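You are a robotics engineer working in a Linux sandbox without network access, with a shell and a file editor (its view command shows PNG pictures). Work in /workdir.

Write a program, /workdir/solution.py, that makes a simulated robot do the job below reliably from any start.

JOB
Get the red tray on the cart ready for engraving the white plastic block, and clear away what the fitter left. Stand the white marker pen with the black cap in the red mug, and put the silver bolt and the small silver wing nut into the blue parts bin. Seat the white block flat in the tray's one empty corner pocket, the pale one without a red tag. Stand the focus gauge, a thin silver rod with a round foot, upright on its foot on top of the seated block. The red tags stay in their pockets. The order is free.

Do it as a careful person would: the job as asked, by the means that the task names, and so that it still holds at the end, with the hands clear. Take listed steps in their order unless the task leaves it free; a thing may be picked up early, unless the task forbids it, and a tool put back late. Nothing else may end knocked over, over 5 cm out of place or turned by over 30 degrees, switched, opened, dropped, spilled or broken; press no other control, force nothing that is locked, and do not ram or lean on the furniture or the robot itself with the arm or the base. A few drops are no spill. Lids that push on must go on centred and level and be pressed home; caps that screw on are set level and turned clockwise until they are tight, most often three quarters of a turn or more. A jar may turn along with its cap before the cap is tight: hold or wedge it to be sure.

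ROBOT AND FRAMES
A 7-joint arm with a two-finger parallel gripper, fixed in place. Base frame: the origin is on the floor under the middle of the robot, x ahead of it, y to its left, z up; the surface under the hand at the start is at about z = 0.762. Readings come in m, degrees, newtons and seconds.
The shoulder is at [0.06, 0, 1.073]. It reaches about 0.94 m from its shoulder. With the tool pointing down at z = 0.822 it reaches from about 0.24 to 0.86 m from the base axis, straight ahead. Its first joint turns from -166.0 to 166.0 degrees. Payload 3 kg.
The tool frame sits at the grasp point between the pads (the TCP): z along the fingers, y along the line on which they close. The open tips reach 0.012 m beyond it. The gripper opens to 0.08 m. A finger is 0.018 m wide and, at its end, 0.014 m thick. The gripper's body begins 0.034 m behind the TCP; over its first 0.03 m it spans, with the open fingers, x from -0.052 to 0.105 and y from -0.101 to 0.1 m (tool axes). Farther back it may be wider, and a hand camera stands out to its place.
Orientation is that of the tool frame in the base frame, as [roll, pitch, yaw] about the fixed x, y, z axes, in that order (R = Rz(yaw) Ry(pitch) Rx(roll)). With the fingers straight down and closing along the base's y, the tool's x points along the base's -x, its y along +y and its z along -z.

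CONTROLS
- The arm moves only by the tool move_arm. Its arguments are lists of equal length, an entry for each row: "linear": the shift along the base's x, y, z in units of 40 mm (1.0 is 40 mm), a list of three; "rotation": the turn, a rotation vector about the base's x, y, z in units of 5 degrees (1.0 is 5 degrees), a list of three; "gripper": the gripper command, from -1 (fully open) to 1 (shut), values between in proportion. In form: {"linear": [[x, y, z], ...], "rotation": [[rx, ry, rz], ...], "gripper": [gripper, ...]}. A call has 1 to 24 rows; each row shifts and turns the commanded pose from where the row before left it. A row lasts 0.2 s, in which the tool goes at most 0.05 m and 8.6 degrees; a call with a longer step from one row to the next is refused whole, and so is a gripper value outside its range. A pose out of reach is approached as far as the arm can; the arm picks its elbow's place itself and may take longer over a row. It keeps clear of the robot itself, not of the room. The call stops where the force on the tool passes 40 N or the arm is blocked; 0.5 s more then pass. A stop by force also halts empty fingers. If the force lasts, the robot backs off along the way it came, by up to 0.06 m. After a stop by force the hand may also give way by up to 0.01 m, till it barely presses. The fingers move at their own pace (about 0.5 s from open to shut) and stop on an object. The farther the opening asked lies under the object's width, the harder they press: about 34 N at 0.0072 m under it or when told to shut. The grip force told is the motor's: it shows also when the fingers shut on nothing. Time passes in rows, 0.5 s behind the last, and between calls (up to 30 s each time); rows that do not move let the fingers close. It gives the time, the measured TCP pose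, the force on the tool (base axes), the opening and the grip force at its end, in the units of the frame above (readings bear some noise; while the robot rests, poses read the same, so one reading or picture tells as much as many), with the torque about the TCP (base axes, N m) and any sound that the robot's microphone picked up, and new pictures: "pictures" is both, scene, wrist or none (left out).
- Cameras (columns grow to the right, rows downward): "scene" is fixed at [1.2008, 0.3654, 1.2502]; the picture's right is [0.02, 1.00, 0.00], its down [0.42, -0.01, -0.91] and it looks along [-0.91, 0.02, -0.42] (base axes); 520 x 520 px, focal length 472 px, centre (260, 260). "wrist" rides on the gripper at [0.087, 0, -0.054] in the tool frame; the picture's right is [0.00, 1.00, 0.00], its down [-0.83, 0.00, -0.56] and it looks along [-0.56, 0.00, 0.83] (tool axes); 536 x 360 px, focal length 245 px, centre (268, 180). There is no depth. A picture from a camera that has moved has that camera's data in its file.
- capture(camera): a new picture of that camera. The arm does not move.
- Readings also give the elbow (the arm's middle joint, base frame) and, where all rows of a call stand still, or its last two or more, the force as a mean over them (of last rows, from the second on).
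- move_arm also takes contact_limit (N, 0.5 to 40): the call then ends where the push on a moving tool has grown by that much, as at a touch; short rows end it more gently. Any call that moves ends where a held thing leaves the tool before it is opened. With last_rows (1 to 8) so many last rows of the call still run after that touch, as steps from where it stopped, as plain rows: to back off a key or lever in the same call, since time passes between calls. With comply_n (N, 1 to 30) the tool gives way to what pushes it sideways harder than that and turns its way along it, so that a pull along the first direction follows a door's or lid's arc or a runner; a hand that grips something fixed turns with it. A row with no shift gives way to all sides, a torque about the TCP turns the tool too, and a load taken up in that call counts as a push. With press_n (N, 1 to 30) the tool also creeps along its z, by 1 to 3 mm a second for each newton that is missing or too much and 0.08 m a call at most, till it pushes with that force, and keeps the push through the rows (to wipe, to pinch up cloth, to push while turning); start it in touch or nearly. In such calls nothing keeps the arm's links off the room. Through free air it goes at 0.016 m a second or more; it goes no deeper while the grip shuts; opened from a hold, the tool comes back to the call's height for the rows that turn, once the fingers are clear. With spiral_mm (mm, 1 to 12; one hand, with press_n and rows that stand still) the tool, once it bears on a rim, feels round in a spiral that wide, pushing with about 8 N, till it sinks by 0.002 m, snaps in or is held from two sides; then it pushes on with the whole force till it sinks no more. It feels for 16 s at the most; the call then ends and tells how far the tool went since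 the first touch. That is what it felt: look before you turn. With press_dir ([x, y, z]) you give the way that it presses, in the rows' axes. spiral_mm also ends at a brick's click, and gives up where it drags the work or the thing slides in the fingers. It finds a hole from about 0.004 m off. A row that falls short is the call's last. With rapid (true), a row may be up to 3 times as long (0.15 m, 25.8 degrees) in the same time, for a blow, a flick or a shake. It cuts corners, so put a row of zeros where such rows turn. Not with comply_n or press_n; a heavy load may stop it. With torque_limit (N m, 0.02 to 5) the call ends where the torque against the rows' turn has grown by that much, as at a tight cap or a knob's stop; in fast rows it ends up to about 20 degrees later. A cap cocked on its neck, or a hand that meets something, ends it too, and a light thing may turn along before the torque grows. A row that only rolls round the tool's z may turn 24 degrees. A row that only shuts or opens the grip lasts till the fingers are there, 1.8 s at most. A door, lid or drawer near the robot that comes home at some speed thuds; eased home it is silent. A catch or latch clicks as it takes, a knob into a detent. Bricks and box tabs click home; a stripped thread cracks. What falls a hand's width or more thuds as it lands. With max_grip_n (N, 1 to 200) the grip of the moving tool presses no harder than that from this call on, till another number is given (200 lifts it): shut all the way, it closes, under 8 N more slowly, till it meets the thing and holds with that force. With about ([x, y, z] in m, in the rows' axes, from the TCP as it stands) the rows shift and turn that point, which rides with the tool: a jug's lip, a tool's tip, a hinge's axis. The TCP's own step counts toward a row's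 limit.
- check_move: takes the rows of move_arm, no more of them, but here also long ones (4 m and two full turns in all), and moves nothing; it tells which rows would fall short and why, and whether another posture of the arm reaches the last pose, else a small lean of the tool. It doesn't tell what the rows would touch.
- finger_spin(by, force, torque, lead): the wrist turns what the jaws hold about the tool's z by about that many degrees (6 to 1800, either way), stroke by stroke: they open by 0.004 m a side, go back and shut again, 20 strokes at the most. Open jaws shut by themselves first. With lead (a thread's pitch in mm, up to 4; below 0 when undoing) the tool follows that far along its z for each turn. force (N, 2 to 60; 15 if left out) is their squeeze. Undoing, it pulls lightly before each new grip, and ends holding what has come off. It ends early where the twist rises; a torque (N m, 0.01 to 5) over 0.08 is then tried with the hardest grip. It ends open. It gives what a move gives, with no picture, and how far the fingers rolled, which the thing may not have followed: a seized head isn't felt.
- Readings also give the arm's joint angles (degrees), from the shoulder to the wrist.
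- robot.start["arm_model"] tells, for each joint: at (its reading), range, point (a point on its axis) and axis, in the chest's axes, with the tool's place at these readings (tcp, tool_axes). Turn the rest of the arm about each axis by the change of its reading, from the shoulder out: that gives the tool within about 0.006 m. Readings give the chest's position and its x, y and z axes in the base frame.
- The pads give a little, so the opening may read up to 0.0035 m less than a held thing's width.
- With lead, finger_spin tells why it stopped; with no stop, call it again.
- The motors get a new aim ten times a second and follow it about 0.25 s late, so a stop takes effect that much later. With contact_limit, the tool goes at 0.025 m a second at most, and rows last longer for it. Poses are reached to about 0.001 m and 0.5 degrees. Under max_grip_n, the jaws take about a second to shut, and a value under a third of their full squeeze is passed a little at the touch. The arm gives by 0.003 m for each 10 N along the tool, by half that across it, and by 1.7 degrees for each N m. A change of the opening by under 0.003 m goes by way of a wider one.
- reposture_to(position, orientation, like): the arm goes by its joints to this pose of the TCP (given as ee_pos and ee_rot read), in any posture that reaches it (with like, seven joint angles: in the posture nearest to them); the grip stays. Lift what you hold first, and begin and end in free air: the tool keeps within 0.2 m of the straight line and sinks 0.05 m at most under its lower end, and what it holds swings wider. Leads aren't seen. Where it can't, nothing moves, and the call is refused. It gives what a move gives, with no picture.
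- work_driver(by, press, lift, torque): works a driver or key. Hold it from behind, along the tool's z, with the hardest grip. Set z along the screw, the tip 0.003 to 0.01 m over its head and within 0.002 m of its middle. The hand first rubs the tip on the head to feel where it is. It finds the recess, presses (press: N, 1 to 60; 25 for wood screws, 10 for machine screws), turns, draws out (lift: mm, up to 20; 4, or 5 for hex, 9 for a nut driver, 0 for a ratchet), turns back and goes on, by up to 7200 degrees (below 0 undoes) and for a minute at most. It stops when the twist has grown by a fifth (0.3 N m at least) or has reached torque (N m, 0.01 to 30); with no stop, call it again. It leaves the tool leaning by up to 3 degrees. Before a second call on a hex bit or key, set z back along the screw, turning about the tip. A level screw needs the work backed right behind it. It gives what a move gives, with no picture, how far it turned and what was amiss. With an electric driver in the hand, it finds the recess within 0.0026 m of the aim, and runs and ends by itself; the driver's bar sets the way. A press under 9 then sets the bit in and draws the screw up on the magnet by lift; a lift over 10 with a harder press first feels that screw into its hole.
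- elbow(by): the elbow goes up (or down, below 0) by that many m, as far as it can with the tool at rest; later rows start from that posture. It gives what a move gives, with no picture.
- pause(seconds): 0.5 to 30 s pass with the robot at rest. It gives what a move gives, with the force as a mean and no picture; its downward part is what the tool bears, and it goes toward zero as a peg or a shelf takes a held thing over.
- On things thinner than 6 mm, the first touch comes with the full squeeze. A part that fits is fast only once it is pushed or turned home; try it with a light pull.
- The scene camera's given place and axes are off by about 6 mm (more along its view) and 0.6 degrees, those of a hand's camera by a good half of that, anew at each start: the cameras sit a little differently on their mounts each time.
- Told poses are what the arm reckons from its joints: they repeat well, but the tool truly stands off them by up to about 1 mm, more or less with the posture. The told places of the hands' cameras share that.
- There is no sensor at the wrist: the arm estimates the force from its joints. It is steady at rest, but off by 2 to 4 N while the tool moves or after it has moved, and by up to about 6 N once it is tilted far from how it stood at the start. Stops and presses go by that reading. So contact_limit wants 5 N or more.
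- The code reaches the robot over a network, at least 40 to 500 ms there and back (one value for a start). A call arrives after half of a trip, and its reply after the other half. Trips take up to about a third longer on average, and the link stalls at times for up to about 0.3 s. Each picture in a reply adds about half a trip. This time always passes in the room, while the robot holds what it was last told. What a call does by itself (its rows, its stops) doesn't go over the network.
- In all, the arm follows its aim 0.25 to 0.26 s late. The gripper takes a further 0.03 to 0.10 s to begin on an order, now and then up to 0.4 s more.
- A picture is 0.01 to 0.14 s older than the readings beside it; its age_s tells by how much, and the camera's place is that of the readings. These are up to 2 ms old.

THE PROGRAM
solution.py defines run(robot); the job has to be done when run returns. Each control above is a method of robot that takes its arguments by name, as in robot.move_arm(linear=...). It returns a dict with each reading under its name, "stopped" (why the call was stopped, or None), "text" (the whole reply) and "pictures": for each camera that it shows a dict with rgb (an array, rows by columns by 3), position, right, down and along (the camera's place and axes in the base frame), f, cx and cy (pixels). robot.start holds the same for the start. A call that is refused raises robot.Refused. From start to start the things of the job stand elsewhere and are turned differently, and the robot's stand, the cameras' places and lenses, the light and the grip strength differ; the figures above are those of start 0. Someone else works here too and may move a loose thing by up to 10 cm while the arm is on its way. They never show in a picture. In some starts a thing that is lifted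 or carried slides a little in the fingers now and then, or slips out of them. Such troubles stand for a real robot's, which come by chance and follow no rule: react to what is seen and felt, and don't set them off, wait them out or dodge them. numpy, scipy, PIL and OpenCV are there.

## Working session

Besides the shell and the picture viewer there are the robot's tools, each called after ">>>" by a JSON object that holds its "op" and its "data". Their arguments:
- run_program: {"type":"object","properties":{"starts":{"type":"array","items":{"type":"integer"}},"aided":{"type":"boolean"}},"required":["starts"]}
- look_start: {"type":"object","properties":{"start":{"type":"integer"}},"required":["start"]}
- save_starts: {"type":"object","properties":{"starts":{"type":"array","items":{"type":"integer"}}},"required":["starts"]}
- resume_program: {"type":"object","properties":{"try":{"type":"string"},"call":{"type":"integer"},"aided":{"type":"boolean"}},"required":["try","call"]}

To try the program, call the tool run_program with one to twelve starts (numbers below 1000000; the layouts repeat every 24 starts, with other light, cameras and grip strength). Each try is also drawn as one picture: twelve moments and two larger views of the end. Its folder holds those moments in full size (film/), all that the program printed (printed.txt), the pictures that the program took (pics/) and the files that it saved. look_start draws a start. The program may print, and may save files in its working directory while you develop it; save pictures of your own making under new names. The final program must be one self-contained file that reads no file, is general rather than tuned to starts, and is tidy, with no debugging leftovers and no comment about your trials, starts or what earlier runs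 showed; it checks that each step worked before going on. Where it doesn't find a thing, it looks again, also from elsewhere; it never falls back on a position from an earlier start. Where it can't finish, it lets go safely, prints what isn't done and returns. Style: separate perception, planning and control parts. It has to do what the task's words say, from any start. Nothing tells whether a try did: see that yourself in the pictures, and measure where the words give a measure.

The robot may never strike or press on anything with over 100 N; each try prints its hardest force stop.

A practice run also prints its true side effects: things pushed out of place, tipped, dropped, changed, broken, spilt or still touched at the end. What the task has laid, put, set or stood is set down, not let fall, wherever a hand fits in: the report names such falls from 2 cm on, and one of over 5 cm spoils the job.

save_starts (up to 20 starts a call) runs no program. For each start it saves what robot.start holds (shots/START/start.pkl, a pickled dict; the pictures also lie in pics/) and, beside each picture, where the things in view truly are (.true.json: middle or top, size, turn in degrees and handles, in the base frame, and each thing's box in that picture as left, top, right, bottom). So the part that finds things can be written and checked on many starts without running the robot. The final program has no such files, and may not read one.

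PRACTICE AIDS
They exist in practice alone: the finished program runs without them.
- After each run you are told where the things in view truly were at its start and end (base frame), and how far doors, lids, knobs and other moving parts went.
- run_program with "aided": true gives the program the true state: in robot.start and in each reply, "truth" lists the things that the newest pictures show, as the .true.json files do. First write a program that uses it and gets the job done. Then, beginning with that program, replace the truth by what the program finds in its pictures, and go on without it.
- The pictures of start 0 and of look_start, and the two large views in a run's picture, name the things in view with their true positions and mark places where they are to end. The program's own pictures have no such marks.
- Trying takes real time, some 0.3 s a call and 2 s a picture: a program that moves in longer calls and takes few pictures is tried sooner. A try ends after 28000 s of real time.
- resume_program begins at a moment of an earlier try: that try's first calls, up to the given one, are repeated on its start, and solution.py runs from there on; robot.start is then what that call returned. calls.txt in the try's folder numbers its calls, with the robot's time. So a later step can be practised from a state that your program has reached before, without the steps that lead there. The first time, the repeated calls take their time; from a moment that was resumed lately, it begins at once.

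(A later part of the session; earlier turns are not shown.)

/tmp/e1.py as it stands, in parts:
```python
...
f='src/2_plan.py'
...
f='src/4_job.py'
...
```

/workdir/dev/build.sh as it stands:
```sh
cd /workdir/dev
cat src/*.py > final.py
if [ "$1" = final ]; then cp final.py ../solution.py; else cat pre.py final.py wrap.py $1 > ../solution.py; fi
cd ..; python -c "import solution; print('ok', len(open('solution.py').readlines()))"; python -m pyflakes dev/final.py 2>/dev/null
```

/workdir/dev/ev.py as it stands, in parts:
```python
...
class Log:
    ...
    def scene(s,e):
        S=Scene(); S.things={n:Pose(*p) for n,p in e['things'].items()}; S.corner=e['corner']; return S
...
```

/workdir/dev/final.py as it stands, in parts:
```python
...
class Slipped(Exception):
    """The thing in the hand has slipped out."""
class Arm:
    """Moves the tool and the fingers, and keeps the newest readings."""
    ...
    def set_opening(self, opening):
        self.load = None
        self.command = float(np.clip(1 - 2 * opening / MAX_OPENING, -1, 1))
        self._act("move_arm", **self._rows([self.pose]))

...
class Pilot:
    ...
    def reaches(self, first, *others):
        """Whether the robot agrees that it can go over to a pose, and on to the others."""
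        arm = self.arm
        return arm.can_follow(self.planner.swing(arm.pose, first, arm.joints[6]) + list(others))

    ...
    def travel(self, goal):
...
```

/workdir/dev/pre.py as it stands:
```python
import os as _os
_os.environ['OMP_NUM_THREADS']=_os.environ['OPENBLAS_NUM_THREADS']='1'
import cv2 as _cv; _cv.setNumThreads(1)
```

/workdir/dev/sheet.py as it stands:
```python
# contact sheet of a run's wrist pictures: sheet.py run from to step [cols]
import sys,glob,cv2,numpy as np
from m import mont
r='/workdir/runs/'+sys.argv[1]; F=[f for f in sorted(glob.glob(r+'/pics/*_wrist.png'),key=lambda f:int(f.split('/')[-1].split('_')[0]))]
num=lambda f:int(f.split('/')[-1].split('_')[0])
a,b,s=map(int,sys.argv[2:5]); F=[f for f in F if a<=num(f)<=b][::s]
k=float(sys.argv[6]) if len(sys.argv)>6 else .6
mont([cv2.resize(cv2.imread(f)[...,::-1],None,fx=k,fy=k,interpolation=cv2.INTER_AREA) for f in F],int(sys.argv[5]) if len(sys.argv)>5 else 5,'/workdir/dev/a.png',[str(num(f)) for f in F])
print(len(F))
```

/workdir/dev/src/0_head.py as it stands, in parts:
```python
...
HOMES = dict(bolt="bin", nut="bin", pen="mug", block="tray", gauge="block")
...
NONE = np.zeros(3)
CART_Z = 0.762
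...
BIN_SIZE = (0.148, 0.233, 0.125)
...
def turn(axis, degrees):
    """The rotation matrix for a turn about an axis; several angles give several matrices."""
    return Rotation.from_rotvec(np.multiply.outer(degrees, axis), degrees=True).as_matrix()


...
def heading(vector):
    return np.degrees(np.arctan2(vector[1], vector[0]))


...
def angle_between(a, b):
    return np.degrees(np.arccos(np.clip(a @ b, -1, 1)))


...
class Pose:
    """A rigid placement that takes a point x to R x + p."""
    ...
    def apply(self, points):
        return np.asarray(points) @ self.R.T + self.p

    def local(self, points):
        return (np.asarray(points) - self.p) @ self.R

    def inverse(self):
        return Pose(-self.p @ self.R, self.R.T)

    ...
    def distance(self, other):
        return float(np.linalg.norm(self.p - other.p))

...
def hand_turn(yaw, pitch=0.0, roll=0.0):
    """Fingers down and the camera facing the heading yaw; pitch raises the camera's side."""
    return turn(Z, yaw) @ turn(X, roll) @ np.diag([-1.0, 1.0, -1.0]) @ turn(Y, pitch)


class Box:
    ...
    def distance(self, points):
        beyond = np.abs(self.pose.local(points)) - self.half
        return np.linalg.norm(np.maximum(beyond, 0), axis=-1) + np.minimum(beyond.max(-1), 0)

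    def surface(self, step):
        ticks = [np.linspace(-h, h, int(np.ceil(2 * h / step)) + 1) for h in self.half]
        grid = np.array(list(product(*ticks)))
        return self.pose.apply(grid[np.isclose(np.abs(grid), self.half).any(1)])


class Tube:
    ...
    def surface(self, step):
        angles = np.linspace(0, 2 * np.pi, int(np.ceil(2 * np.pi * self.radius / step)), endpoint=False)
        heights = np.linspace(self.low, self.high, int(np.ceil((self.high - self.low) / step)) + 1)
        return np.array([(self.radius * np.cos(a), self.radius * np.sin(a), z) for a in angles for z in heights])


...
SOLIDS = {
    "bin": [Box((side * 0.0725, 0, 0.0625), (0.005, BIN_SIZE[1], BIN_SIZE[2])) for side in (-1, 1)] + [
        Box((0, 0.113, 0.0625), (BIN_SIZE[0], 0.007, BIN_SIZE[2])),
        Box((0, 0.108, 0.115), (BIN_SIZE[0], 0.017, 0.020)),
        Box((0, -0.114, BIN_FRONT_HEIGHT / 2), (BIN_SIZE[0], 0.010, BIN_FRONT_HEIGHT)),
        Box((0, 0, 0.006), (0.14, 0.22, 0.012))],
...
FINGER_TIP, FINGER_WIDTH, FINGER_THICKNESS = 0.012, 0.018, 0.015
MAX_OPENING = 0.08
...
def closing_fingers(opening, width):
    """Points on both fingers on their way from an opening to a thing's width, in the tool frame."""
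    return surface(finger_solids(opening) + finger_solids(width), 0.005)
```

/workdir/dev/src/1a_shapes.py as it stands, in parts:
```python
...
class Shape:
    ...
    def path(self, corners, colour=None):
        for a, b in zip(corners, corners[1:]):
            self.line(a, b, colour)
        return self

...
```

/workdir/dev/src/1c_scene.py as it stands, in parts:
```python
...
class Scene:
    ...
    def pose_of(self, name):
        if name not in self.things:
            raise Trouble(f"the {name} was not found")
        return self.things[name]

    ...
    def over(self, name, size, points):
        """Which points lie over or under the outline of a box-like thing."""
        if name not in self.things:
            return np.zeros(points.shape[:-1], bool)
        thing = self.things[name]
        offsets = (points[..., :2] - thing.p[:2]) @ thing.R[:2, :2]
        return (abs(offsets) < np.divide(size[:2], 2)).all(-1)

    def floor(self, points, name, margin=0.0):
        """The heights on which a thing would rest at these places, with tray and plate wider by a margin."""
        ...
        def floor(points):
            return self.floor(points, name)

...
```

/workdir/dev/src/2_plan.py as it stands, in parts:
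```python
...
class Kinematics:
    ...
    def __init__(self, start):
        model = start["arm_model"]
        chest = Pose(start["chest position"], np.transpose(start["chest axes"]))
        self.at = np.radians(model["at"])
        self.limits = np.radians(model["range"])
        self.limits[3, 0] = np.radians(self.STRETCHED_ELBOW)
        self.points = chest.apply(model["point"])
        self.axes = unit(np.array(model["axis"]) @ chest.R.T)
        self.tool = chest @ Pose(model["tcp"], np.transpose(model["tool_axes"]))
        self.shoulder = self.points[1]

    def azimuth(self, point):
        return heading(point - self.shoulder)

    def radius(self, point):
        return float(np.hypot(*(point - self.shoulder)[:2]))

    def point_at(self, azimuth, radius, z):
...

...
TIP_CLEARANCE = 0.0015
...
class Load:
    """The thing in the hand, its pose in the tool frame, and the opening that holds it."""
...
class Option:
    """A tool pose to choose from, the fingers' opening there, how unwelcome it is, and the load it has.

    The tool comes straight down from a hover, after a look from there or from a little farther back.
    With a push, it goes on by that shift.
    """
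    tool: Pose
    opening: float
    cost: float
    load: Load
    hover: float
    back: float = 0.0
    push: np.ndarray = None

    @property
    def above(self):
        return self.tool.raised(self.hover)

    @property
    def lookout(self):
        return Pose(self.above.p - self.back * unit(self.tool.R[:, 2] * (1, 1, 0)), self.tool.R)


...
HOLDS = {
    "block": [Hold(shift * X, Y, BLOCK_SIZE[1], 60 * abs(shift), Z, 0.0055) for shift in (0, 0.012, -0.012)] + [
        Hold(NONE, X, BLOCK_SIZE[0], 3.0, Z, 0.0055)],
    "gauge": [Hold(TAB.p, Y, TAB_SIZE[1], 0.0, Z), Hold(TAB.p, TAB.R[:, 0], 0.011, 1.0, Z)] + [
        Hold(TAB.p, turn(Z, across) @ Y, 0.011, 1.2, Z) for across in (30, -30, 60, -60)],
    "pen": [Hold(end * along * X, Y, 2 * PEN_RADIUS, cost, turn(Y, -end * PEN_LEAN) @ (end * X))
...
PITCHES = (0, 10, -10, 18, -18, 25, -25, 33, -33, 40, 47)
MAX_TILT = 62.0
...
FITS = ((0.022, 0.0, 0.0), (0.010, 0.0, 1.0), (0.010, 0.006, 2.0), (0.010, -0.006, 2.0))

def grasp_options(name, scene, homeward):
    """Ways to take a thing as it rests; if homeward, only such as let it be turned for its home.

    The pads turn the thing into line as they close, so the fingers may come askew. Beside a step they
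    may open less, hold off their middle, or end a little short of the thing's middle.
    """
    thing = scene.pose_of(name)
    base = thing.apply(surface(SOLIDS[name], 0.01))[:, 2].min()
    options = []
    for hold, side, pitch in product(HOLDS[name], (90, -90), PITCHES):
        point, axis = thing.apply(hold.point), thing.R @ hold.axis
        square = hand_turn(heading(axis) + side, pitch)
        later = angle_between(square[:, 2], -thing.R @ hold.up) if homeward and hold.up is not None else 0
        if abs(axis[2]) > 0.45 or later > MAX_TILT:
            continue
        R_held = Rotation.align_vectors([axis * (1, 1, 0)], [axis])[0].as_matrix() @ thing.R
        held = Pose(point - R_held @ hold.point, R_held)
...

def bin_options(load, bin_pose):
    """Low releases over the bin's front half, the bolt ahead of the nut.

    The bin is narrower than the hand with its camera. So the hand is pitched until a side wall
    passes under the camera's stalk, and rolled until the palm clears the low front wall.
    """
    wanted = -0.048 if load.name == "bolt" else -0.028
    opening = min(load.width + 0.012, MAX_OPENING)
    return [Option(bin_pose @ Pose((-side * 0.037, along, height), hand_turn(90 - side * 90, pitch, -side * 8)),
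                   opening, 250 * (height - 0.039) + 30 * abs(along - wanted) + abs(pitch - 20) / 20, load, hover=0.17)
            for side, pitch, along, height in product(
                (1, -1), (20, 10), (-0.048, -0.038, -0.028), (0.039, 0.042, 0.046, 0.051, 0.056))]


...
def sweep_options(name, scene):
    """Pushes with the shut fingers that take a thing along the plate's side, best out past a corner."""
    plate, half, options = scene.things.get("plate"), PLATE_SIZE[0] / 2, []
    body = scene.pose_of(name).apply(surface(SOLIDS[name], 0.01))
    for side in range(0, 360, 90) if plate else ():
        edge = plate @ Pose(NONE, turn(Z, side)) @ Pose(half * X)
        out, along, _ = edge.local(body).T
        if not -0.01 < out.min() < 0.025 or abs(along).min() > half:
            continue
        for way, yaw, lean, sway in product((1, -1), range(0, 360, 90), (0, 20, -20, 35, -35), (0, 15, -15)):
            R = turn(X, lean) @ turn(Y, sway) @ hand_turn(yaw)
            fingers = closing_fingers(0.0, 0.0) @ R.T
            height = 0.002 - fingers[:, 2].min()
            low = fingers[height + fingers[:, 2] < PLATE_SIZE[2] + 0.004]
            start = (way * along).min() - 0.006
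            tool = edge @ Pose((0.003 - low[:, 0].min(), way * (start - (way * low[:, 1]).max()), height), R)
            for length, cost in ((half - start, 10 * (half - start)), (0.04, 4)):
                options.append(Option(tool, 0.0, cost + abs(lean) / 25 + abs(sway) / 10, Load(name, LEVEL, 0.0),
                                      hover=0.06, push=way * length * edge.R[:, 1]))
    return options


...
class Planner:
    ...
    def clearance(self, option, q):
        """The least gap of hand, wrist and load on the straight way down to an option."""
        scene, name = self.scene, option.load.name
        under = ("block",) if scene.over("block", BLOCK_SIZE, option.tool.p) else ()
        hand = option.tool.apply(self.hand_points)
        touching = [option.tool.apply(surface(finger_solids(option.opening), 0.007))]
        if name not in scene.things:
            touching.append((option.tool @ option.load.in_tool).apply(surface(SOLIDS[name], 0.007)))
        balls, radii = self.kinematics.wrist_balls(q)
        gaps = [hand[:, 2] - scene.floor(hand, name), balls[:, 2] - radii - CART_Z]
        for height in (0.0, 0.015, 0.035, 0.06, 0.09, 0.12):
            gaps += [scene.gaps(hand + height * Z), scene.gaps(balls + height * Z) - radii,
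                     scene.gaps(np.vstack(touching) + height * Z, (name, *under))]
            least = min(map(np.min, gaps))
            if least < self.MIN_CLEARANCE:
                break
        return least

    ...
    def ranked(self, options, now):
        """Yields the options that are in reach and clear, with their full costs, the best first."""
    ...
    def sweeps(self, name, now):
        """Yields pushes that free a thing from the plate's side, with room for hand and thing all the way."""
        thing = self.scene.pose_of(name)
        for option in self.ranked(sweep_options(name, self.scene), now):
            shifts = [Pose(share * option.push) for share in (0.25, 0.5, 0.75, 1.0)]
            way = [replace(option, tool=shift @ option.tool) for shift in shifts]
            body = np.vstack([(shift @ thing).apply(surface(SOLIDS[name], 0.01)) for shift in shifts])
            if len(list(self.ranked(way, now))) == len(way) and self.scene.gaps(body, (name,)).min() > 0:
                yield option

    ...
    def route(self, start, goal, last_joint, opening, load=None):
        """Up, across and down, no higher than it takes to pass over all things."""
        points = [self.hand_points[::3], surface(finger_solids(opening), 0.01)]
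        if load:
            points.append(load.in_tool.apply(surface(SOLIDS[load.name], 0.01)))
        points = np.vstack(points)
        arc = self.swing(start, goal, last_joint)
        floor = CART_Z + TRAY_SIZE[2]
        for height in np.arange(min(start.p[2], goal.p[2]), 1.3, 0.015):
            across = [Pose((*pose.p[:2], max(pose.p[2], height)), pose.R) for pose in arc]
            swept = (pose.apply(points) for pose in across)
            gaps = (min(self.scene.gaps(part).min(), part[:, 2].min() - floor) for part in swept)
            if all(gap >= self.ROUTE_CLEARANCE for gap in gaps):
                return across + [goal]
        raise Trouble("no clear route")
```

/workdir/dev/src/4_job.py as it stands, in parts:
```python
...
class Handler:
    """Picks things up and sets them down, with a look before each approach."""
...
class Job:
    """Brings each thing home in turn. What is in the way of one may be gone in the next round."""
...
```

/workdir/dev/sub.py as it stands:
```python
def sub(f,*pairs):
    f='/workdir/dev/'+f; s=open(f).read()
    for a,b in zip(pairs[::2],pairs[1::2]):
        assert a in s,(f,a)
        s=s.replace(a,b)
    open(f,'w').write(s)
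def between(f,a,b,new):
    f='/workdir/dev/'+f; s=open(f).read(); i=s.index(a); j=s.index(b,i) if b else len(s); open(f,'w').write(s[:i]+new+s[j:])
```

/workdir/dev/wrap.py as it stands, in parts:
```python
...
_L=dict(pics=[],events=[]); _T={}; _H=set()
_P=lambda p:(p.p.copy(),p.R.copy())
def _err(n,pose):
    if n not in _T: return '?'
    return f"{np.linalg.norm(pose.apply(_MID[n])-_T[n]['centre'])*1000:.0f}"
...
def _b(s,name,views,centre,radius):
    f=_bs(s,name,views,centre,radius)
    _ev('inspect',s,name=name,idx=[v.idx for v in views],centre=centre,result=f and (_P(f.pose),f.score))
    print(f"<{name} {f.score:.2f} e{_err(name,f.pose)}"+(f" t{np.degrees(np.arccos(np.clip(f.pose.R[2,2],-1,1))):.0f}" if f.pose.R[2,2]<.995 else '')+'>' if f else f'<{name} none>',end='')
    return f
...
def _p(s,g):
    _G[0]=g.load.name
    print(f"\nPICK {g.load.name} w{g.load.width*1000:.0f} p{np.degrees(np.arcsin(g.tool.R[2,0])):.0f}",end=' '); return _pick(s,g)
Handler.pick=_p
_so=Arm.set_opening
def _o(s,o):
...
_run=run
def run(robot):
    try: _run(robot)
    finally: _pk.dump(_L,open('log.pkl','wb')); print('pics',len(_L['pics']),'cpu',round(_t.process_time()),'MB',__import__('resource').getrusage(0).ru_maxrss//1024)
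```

```bash
cd /workdir/dev; export OMP_NUM_THREADS=1 OPENBLAS_NUM_THREADS=1; cat > t.py <<'EOF'
from sub import *
between('src/2_plan.py','def grasp_options','def bin_options','''def finger_fits(name, scene, hold, R, width):
    """Yields places, openings and costs for fingers that are turned by R and have to span a width at a hold.

    Beside a step they may open less, hold off their middle, or end a little short of the hold.
    """
    point, base = scene.things[name].apply(hold.point), scene.body(name)[:, 2].min()
    for play, aside, cost in FITS:
        opening, place = min(width + play, MAX_OPENING), point + aside * np.cross(Z, R[:, 1])
        fingers = closing_fingers(opening, hold.width) @ R.T
        floors = np.maximum(scene.floor(place + fingers, name, 0.002) + TIP_CLEARANCE, base + hold.tip_clearance)
        place[2] = max(place[2], (floors - fingers[:, 2]).max())
        short = max(place[2] + fingers[:, 2].min() - point[2] + 0.001, 0)
        if short < 0.0045 and opening > width + 0.0075:
            yield place, opening, cost + short / 0.001
        if floors.max() < base + hold.tip_clearance + 0.002:
            return


def grasp_options(name, scene, homeward):
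    """Ways to take a thing as it rests; if homeward, only such as let it be turned for its home.

    The pads turn the thing into line as they close, so the fingers may come askew.
    """
    thing, base, options = scene.pose_of(name), scene.body(name)[:, 2].min(), []
    for hold, side, pitch in product(HOLDS[name], (90, -90), PITCHES):
        point, axis = thing.apply(hold.point), thing.R @ hold.axis
        square = hand_turn(heading(axis) + side, pitch)
        later = angle_between(square[:, 2], -thing.R @ hold.up) if homeward and hold.up is not None else 0
        if abs(axis[2]) > 0.45 or later > MAX_TILT:
            continue
        levelled = Rotation.align_vectors([axis * (1, 1, 0)], [axis])[0].as_matrix() @ thing.R
        thin, flat = hold.width < 0.02, point[2] - base < 0.005
        for skew in (0, 15, -15, 30, -30, 45, -45) if thin else (0, 10, -10):
            R, held = turn(Z, skew) @ square, Pose(point, turn(Z, skew) @ levelled) @ Pose(-hold.point)
            cost = hold.cost + (pitch / (20 if flat else 35)) ** 2 + (later / 35) ** 2 + abs(skew) / (15 if thin else 6)
            width = hold.width + FINGER_WIDTH * np.tan(np.radians(abs(skew)))
            for place, opening, fit_cost in finger_fits(name, scene, hold, R, width):
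                tool = Pose(place, R)
                load = Load(name, tool.inverse() @ held, hold.width)
                options.append(Option(tool, opening, cost + fit_cost, load, hover=0.14))
    return options


''')
sub('src/2_plan.py','''    body = scene.pose_of(name).apply(surface(SOLIDS[name], 0.01))
''','','edge.local(body).T','edge.local(scene.body(name)).T',
'thing.apply(surface(SOLIDS[name], 0.01))[:, 2].min()\n        for x, yaw','self.scene.body(name)[:, 2].min()\n        for x, yaw',
'''        thing = self.scene.pose_of(name)
        for option in self.ranked(sweep''','''        for option in self.ranked(sweep''',
'''            body = np.vstack([(shift @ thing).apply(surface(SOLIDS[name], 0.01)) for shift in shifts])
''','''            body = np.vstack([shift.apply(self.scene.body(name)) for shift in shifts])
''','load.in_tool.apply(surface(SOLIDS[load.name], 0.01))','load.in_tool.apply(BODIES[load.name])',
'.apply(surface(SOLIDS[name], 0.007)))','.apply(BODIES[name]))')
sub('src/1c_scene.py','''WALLS = ''','''BODIES = {name: surface(SOLIDS[name], 0.007) for name in HOMES}
WALLS = ''','''    @property
    def pocket''','''    def body(self, name):
        """Points on the surface of a thing."""
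        return self.pose_of(name).apply(BODIES[name])

    @property
    def pocket''')
EOF
python t.py; sh build.sh; (timeout 560 python plan_test.py 0 > o0.txt &  timeout 560 python plan_test.py 1 > o1.txt; wait); cat o0.txt o1.txt | cut -c1-250 | sed 's/ k0//g'; cat hook_push.py; python sheet.py 018_start128 190 330 1 7 .42
```

```text
ok 1891
 0 | bolt w9 o31 x-9 t10>20 z0.800 | nut w37 o59 x-0 t-10>20 z0.800 | pen w18 o40 x47 t33>-39 z0.885 | block w72 o80 x0 t0>0 z0.783 | gauge w7 o29 x-5 t0>0 z0.842 7.2s
 2 | bolt w9 o31 x-9 t10>20 z0.800 | nut w37 o59 x0 t-18>20 z0.800 | pen w18 o40 x47 t33>-39 z0.885 | block w44 o66 x12 t18>18 z0.786 | gauge w7 o29 x-5 t0>0 z0.842 6.3s
 4 | bolt w9 o31 x-9 t10>20 z0.800 | nut w37 o59 x0 t0>20 z0.800 | pen w18 o40 x47 t33>-39 z0.885 | block w44 o66 x0 t0>0 z0.783 | gauge w7 o29 x-5 t18>18 z0.842 7.8s
 6 | bolt w9 o31 x-9 t10>20 z0.800 | nut w37 o59 x0 t0>20 z0.800 | pen w18 o40 x-47 t33>-39 z0.885 | block w44 o66 x0 t0>0 z0.783 | gauge w7 o29 x-5 t25>25 z0.842 6.1s
 8 | bolt w9 o31 x-9 t10>20 z0.800 | nut w37 o59 x-0 t-10>20 z0.800 | pen w18 o40 x47 t33>-39 z0.885 | block w44 o66 x0 t18>18 z0.786 | gauge w7 o29 x-5 t0>0 z0.842 7.4s
10 | bolt w9 o31 x-9 t10>20 z0.800 | nut w37 o59 x0 t0>20 z0.800 | pen w18 o40 x-47 t33>-39 z0.885 | block w44 o66 x0 t10>10 z0.785 | gauge w7 o29 x-5 t0>0 z0.842 6.3s
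12 | bolt w9 o31 x-9 t10>20 z0.800 | nut w37 o59 x0 t0>20 z0.800 | pen w18 o40 x-47 t33>-39 z0.885 | block w44 o66 x0 t0>0 z0.783 | gauge w7 o29 x-5 t0>0 z0.842 7.8s
14 | bolt w9 o31 x-9 t10>20 z0.800 | nut w37 o59 x0 t0>20 z0.800 | pen w18 o40 x-47 t33>-39 z0.885 | block w44 o66 x-0 t10>10 z0.785 | gauge w7 o29 x-5 t0>0 z0.842 8.3s
16 | bolt w9 o31 x-9 t10>20 z0.800 | nut w37 o59 x0 t-10>20 z0.800 | pen w18 o40 x-47 t33>-39 z0.885 | block w72 o80 x-0 t-10>-10 z0.785 | gauge w7 o29 x-5 t0>0 z0.842 9.1s
18 | bolt w9 o31 x-9 t10>20 z0.800 | nut w37 o59 x-0 t-10>20 z0.800 | pen w18 o40 x47 t33>-39 z0.885 | block w44 o66 x0 t0>0 z0.783 | gauge w7 o29 x-5 t0>0 z0.842 6.1s
20 | bolt w9 o31 x-9 t10>20 z0.800 | nut w37 o59 x0 t0>20 z0.800 | pen w18 o40 x47 t33>-39 z0.885 | block w44 o66 x0 t0>0 z0.783 | gauge w7 o29 x-5 t0>0 z0.842 7.8s
22 | bolt w9 o31 x-9 t10>20 z0.800 | nut w37 o59 x0 t0>20 z0.800 | pen w18 o40 x-47 t33>-39 z0.885 | block w44 o66 x0 t0>0 z0.783 | gauge w7 o29 x-5 t0>0 z0.842 7.5s
 1 | bolt w9 o31 x-9 t10>20 z0.800 | nut w37 o59 x0 t-18>20 z0.800 | pen w18 o40 x47 t33>-39 z0.885 | block w44 o66 x0 t0>0 z0.783 | gauge w7 o29 x-5 t10>10 z0.842 7.4s
 3 | bolt w9 o31 x-9 t10>20 z0.800 | nut w37 o59 x-0 t-10>20 z0.800 | pen w18 o40 x47 t33>-39 z0.885 | block w44 o66 x0 t0>0 z0.783 | gauge w7 o29 x-5 t0>0 z0.842 7.5s
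 5 | bolt w9 o31 x-9 t10>20 z0.800 | nut w37 o59 x-0 t-10>20 z0.800 | pen w18 o40 x-47 t33>-39 z0.885 | block w44 o66 x-0 t-10>-10 z0.785 | gauge w7 o29 x-5 t0>0 z0.842 7.8s
 7 | bolt w9 o31 x-9 t10>20 z0.800 | nut w37 o59 x-0 t-10>20 z0.800 | pen w18 o40 x47 t33>-39 z0.885 | block w44 o66 x0 t10>10 z0.785 | gauge w7 o29 x-5 t10>10 z0.842 7.9s
 9 | bolt w9 o31 x3 t18>20 z0.800 | nut w37 o59 x-0 t-10>20 z0.800 | pen w18 o40 x-47 t33>-39 z0.885 | block w72 o80 x-0 t18>18 z0.786 | gauge w7 o29 x-5 t0>0 z0.842 6.7s
11 | bolt w9 o31 x-9 t10>20 z0.800 | nut w37 o59 x0 t-18>20 z0.800 | pen w18 o40 x47 t33>-39 z0.885 | block w44 o66 x-0 t10>10 z0.785 | gauge w11 o33 x-5 t18>18 z0.842 9.9s
13 | bolt w9 o31 x-9 t10>20 z0.800 | nut w37 o59 x0 t0>20 z0.800 | pen w18 o40 x-47 t33>-39 z0.885 | block w44 o66 x0 t10>10 z0.785 | gauge w7 o29 x-5 t0>0 z0.842 8.4s
15 | bolt w9 o31 x-9 t10>20 z0.800 | nut w37 o59 x-0 t-10>20 z0.800 | pen w18 o40 x47 t33>-39 z0.885 | block w44 o66 x0 t0>0 z0.783 | gauge w7 o29 x-5 t0>0 z0.842 7.8s
17 | bolt w9 o31 x-9 t10>20 z0.800 | nut w37 o59 x0 t-18>20 z0.800 | pen w18 o40 x-47 t33>-39 z0.885 | block w44 o66 x-12 t-18>-18 z0.786 | gauge w7 o29 x-5 t0>0 z0.842 8.7s
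19 | bolt w9 o31 x-9 t10>20 z0.800 | nut w37 o59 x0 t0>20 z0.800 | pen w18 o40 x-47 t33>-39 z0.885 | block w44 o66 x-0 t10>10 z0.785 | gauge w7 o29 x-5 t0>0 z0.842 8.0s
21 | bolt w9 o31 x-9 t10>20 z0.800 | nut w37 o59 x0 t0>20 z0.800 | pen w18 o40 x-47 t33>-39 z0.885 | block w44 o66 x0 t0>0 z0.783 | gauge w7 o29 x-5 t0>0 z0.842 7.6s
23 | bolt w57 o79 x0 t-10>20 z0.800 | nut w37 o59 x-0 t-25>20 z0.800 | pen w18 o40 x-47 t33>-39 z0.885 | block w44 o66 x0 t0>0 z0.783 | gauge w7 o29 x-5 t0>0 z0.842 5.9s
def _jr(s):
    s.scout.survey(); s.scout.update(); sc=s.scene
    for l in ((.09,0.03,0),(-.09,-.05,0),(0.02,-.13,0),(-0.08,.125,0)):
        b=sc.things['bin']; t0=_T['bin']; sc.things['nut']=Pose(b.apply(l)); s.handler.bin_pushed=False
        print('\npush',s.handler.planner.push_to_free('nut'),end=' ')
        with reporting(): s.handler.make_room('nut')
        sc.leads.pop('nut',None); s.scout.update()
        print('moved',(np.subtract(_T['bin']['centre'],t0['centre'])*1000).round(),'yaw',_T['bin']['yaw']-t0['yaw'],_T['bin']['tilt'])
Job.run=_jr
_fo=Arm.follow
def _f(s,path,step=Arm.FAST,feel=None):
    r=_fo(s,path,step,feel)
    if feel: print('feel',feel,r,round(s.opening,4),end=' ')
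    return r
Arm.follow=_f
21
```

View /workdir/dev/a.png

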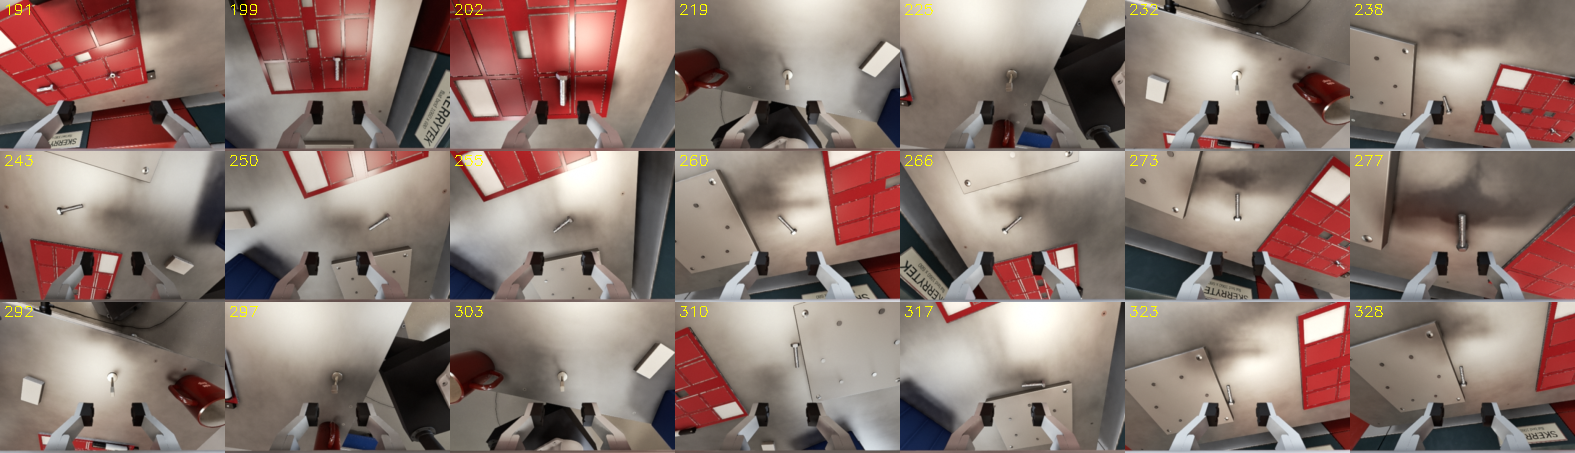

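```bash
cd /workdir/dev; python - <<'EOF'
import pickle,numpy as np
d=pickle.load(open('/workdir/shots/0/start.pkl','rb'))
m={k:np.asarray(v).tolist() for k,v in d['arm_model'].items() if k in('at','range','point','axis','tcp','tool_axes')}
s=open('wrap.py').read()
s=s.replace("def run(robot):\n",f"def run(robot):\n    robot.start.setdefault('arm_model',{m!r})\n")
s=s.replace("def _err(n,pose):\n","def _err(n,pose):\n")
s=s.replace("_so=Arm.set_opening","""_mr=Handler.make_room
def _m(s,n):
    print(f'\\nROOM {n}',end=' '); r=_mr(s,n); print(r,end=' '); return r
Handler.make_room=_m
_fo=Arm.follow
def _f(s,path,step=Arm.FAST,feel=None):
    a=s.pose; r=_fo(s,path,step,feel)
    if feel and (r and not s.load or feel>Arm.TOUCH): print(f'(feel {feel} {r} went {a.distance(s.pose)*1000:.0f} left {path[-1].distance(s.pose)*1000:.0f})',end='')
    return r
Arm.follow=_f
_so=Arm.set_opening""")
s=s.replace('''w{g.load.width*1000:.0f} p''','''w{g.load.width*1000:.0f} o{g.opening*1000:.0f} c{g.cost:.1f} p''')
open('wrap.py','w').write(s)
EOF
sed -n '296,306p' ../runs/018_start128/calls.txt; cat > hook_bolt.py <<'EOF'
Job.STEPS=dict(bolt='bolt')
EOF
sh build.sh hook_bolt.py
```

```text
296 426.2 s move_arm
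297 427.6 s pause
298 428.0 s capture
299 432.8 s check_move
300 433.2 s check_move
301 434.4 s move_arm
302 434.8 s check_move
303 437.1 s move_arm
304 438.3 s elbow
305 439.6 s pause
306 439.9 s capture
ok 1903
```

>>> {"op": "resume_program", "data": {"try": "018_start128", "call": 298, "aided": true}}

```text
start 128: the program ran to its end; ended at 1034 s after 452 calls; force stops 0; side effects: none; picture: runs/019_start128/film.png
truly, at the start (base frame, m): marker pen middle [0.367, 0.562, 0.778], turned -45.0 degrees; red mug middle [0.082, 0.439, 0.811], turned -45.0 degrees; bolt middle [0.621, 0.566, 0.778], turned -45.0 degrees; parts bin middle [0.525, 0.036, 0.824], turned 66.0 degrees; wing nut middle [0.486, 0.705, 0.779], turned -45.0 degrees; white plastic block middle [0.429, 0.257, 0.769], turned 34.0 degrees; red tray corner pocket top [0.54, 0.445, 0.766], turned -42.0 degrees; focus gauge middle [0.227, 0.327, 0.798], turned -116.0 degrees; nut middle [0.453, 0.087, 0.77], turned 169.0 degrees; nut middle [0.466, 0.115, 0.77], turned 157.0 degrees; nut middle [0.439, 0.057, 0.77], turned 159.0 degrees; nut middle [0.432, 0.03, 0.77], turned -171.0 degrees; nut middle [0.484, 0.073, 0.77], turned 165.0 degrees; nut middle [0.496, 0.1, 0.77], turned -156.0 degrees; nut middle [0.471, 0.044, 0.77], turned 175.0 degrees; nut middle [0.461, 0.017, 0.77], turned -174.0 degrees
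truly, at the end (base frame, m): marker pen middle [0.367, 0.562, 0.778], turned -45.0 degrees; red mug middle [0.082, 0.439, 0.811], turned -45.0 degrees; bolt middle [0.544, -0.023, 0.774], turned 155.0 degrees; parts bin middle [0.525, 0.036, 0.824], turned 66.0 degrees; wing nut middle [0.486, 0.705, 0.779], turned -45.0 degrees; white plastic block middle [0.429, 0.257, 0.769], turned 34.0 degrees; red tray corner pocket top [0.54, 0.445, 0.766], turned -41.0 degrees; focus gauge middle [0.227, 0.327, 0.798], turned -116.0 degrees; nut middle [0.498, 0.032, 0.77], turned 170.0 degrees; nut middle [0.486, 0.003, 0.77], turned -156.0 degrees; nut middle [0.461, 0.017, 0.77], turned -174.0 degrees; nut middle [0.471, 0.044, 0.77], turned 175.0 degrees; nut middle [0.484, 0.073, 0.77], turned 165.0 degrees; nut middle [0.496, 0.1, 0.77], turned -157.0 degrees; nut middle [0.432, 0.03, 0.77], turned -171.0 degrees; nut middle [0.439, 0.057, 0.77], turned 159.0 degrees
pocket [-0.2 -1.3 -0. ] <bin 0.67 e4><mug 0.41 e1><plate 0.66 e?><block 0.74 e1><pen 0.63 e2><gauge 0.46 e1><bolt 0.20 e312><bolt 0.21 e292><bolt 0.19 e427><bolt 0.20 e424><bolt 0.19 e452><bolt 0.20 e392><bolt 0.23 e479><bolt 0.21 e260><bolt 0.16 e294><bolt 0.22 e312 t8><bolt 0.23 e280><bolt 0.19 e548><bolt 0.14 e374><bolt 0.43 e3><bolt 0.43 e3><nut 0.42 e1>
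PICK bolt w57 o67 c4.4 p10 g56.5 <bolt 0.36 e1>All done.
pics 81 cpu 47 MB 350
```

```bash
cd /workdir/dev; cat > hook_drop.py <<'EOF'
_left=dict(bolt=3,nut=3); _PL=.75; _FORCE=.3
Job.STEPS={n:n for n in _left}; Job.ATTEMPTS=14; Job.ROUNDS=1
_put=Handler.put; _rng=[]
def _p2(s,errand):
    n=errand.name; arm=s.arm; sc=s.scene; kin=s.planner.kinematics
    if _left.get(n,0)<=0 or errand.spot: return _put(s,errand)
    if not _rng: _rng.append(np.random.default_rng(int(abs(sc.things['bin'].p[0])*1e7)))
    rng=_rng[0]; _left[n]-=1
    for _ in range(200):
        if rng.random()<_PL:
            e=sc.things['plate']@Pose(NONE,turn(Z,90*rng.integers(4))); p=e.apply((.115+rng.uniform(.0,.025),rng.uniform(-.11,.11),0)); hh=rng.uniform(.06,.1)
        else: p=kin.point_at(kin.azimuth(sc.things['tray'].p)+rng.uniform(-50,30),rng.uniform(.4,.72),CART_Z); hh=rng.uniform(.08,.2)
        goal=Pose(p+hh*Z,hand_turn(kin.azimuth(p)+rng.choice((0,0,60,-60,90,-90)),rng.choice((0,20))))
        if kin.radius(p)<.8 and not sc.over('bin',np.add(BIN_SIZE,.02),p) and np.hypot(*(p-sc.things['mug'].p)[:2])>.1 and next(s.planner.ranked([Option(goal,.07,0,arm.load,.03)],arm.pose),None) and s.pilot.reaches(goal): break
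    s.pilot.travel(goal); arm.set_opening(min(arm.opening+.02,.08)); print(f'\nDROP {n} h{hh*100:.0f} t{arm.robot.pause(seconds=.5)["clock"]:.0f}',end=' ')
    if rng.random()<_FORCE and hh<.1: s.misses[n]=9
    raise Slipped('')
Handler.put=_p2
_cg=Handler.choose_grasp
def _c(s,n):
    if 'plate' in s.scene.things:
        d=(abs(s.scene.things['plate'].local(s.scene.body(n))[:,:2]).max(1)-.115).min()
        if d<.05: print(f'[gap {d*1000:.0f}]',end='')
    return _cg(s,n)
Handler.choose_grasp=_c
EOF
python - <<'EOF'
from sub import *
sub('wrap.py','''    print(f"<{name} {f.score:.2f} e''','''    if _L.get('quiet') and name not in HOMES or _L.get('quiet') and name in('gauge','pen','block') and name not in Job.STEPS and f and f.score>s.SURE[name]: return f
    print(f"<{name} {f.score:.2f} e''')
EOF
echo "_L['quiet']=1" >> hook_drop.py; sh build.sh hook_drop.py
```

```text
ok 1929
```

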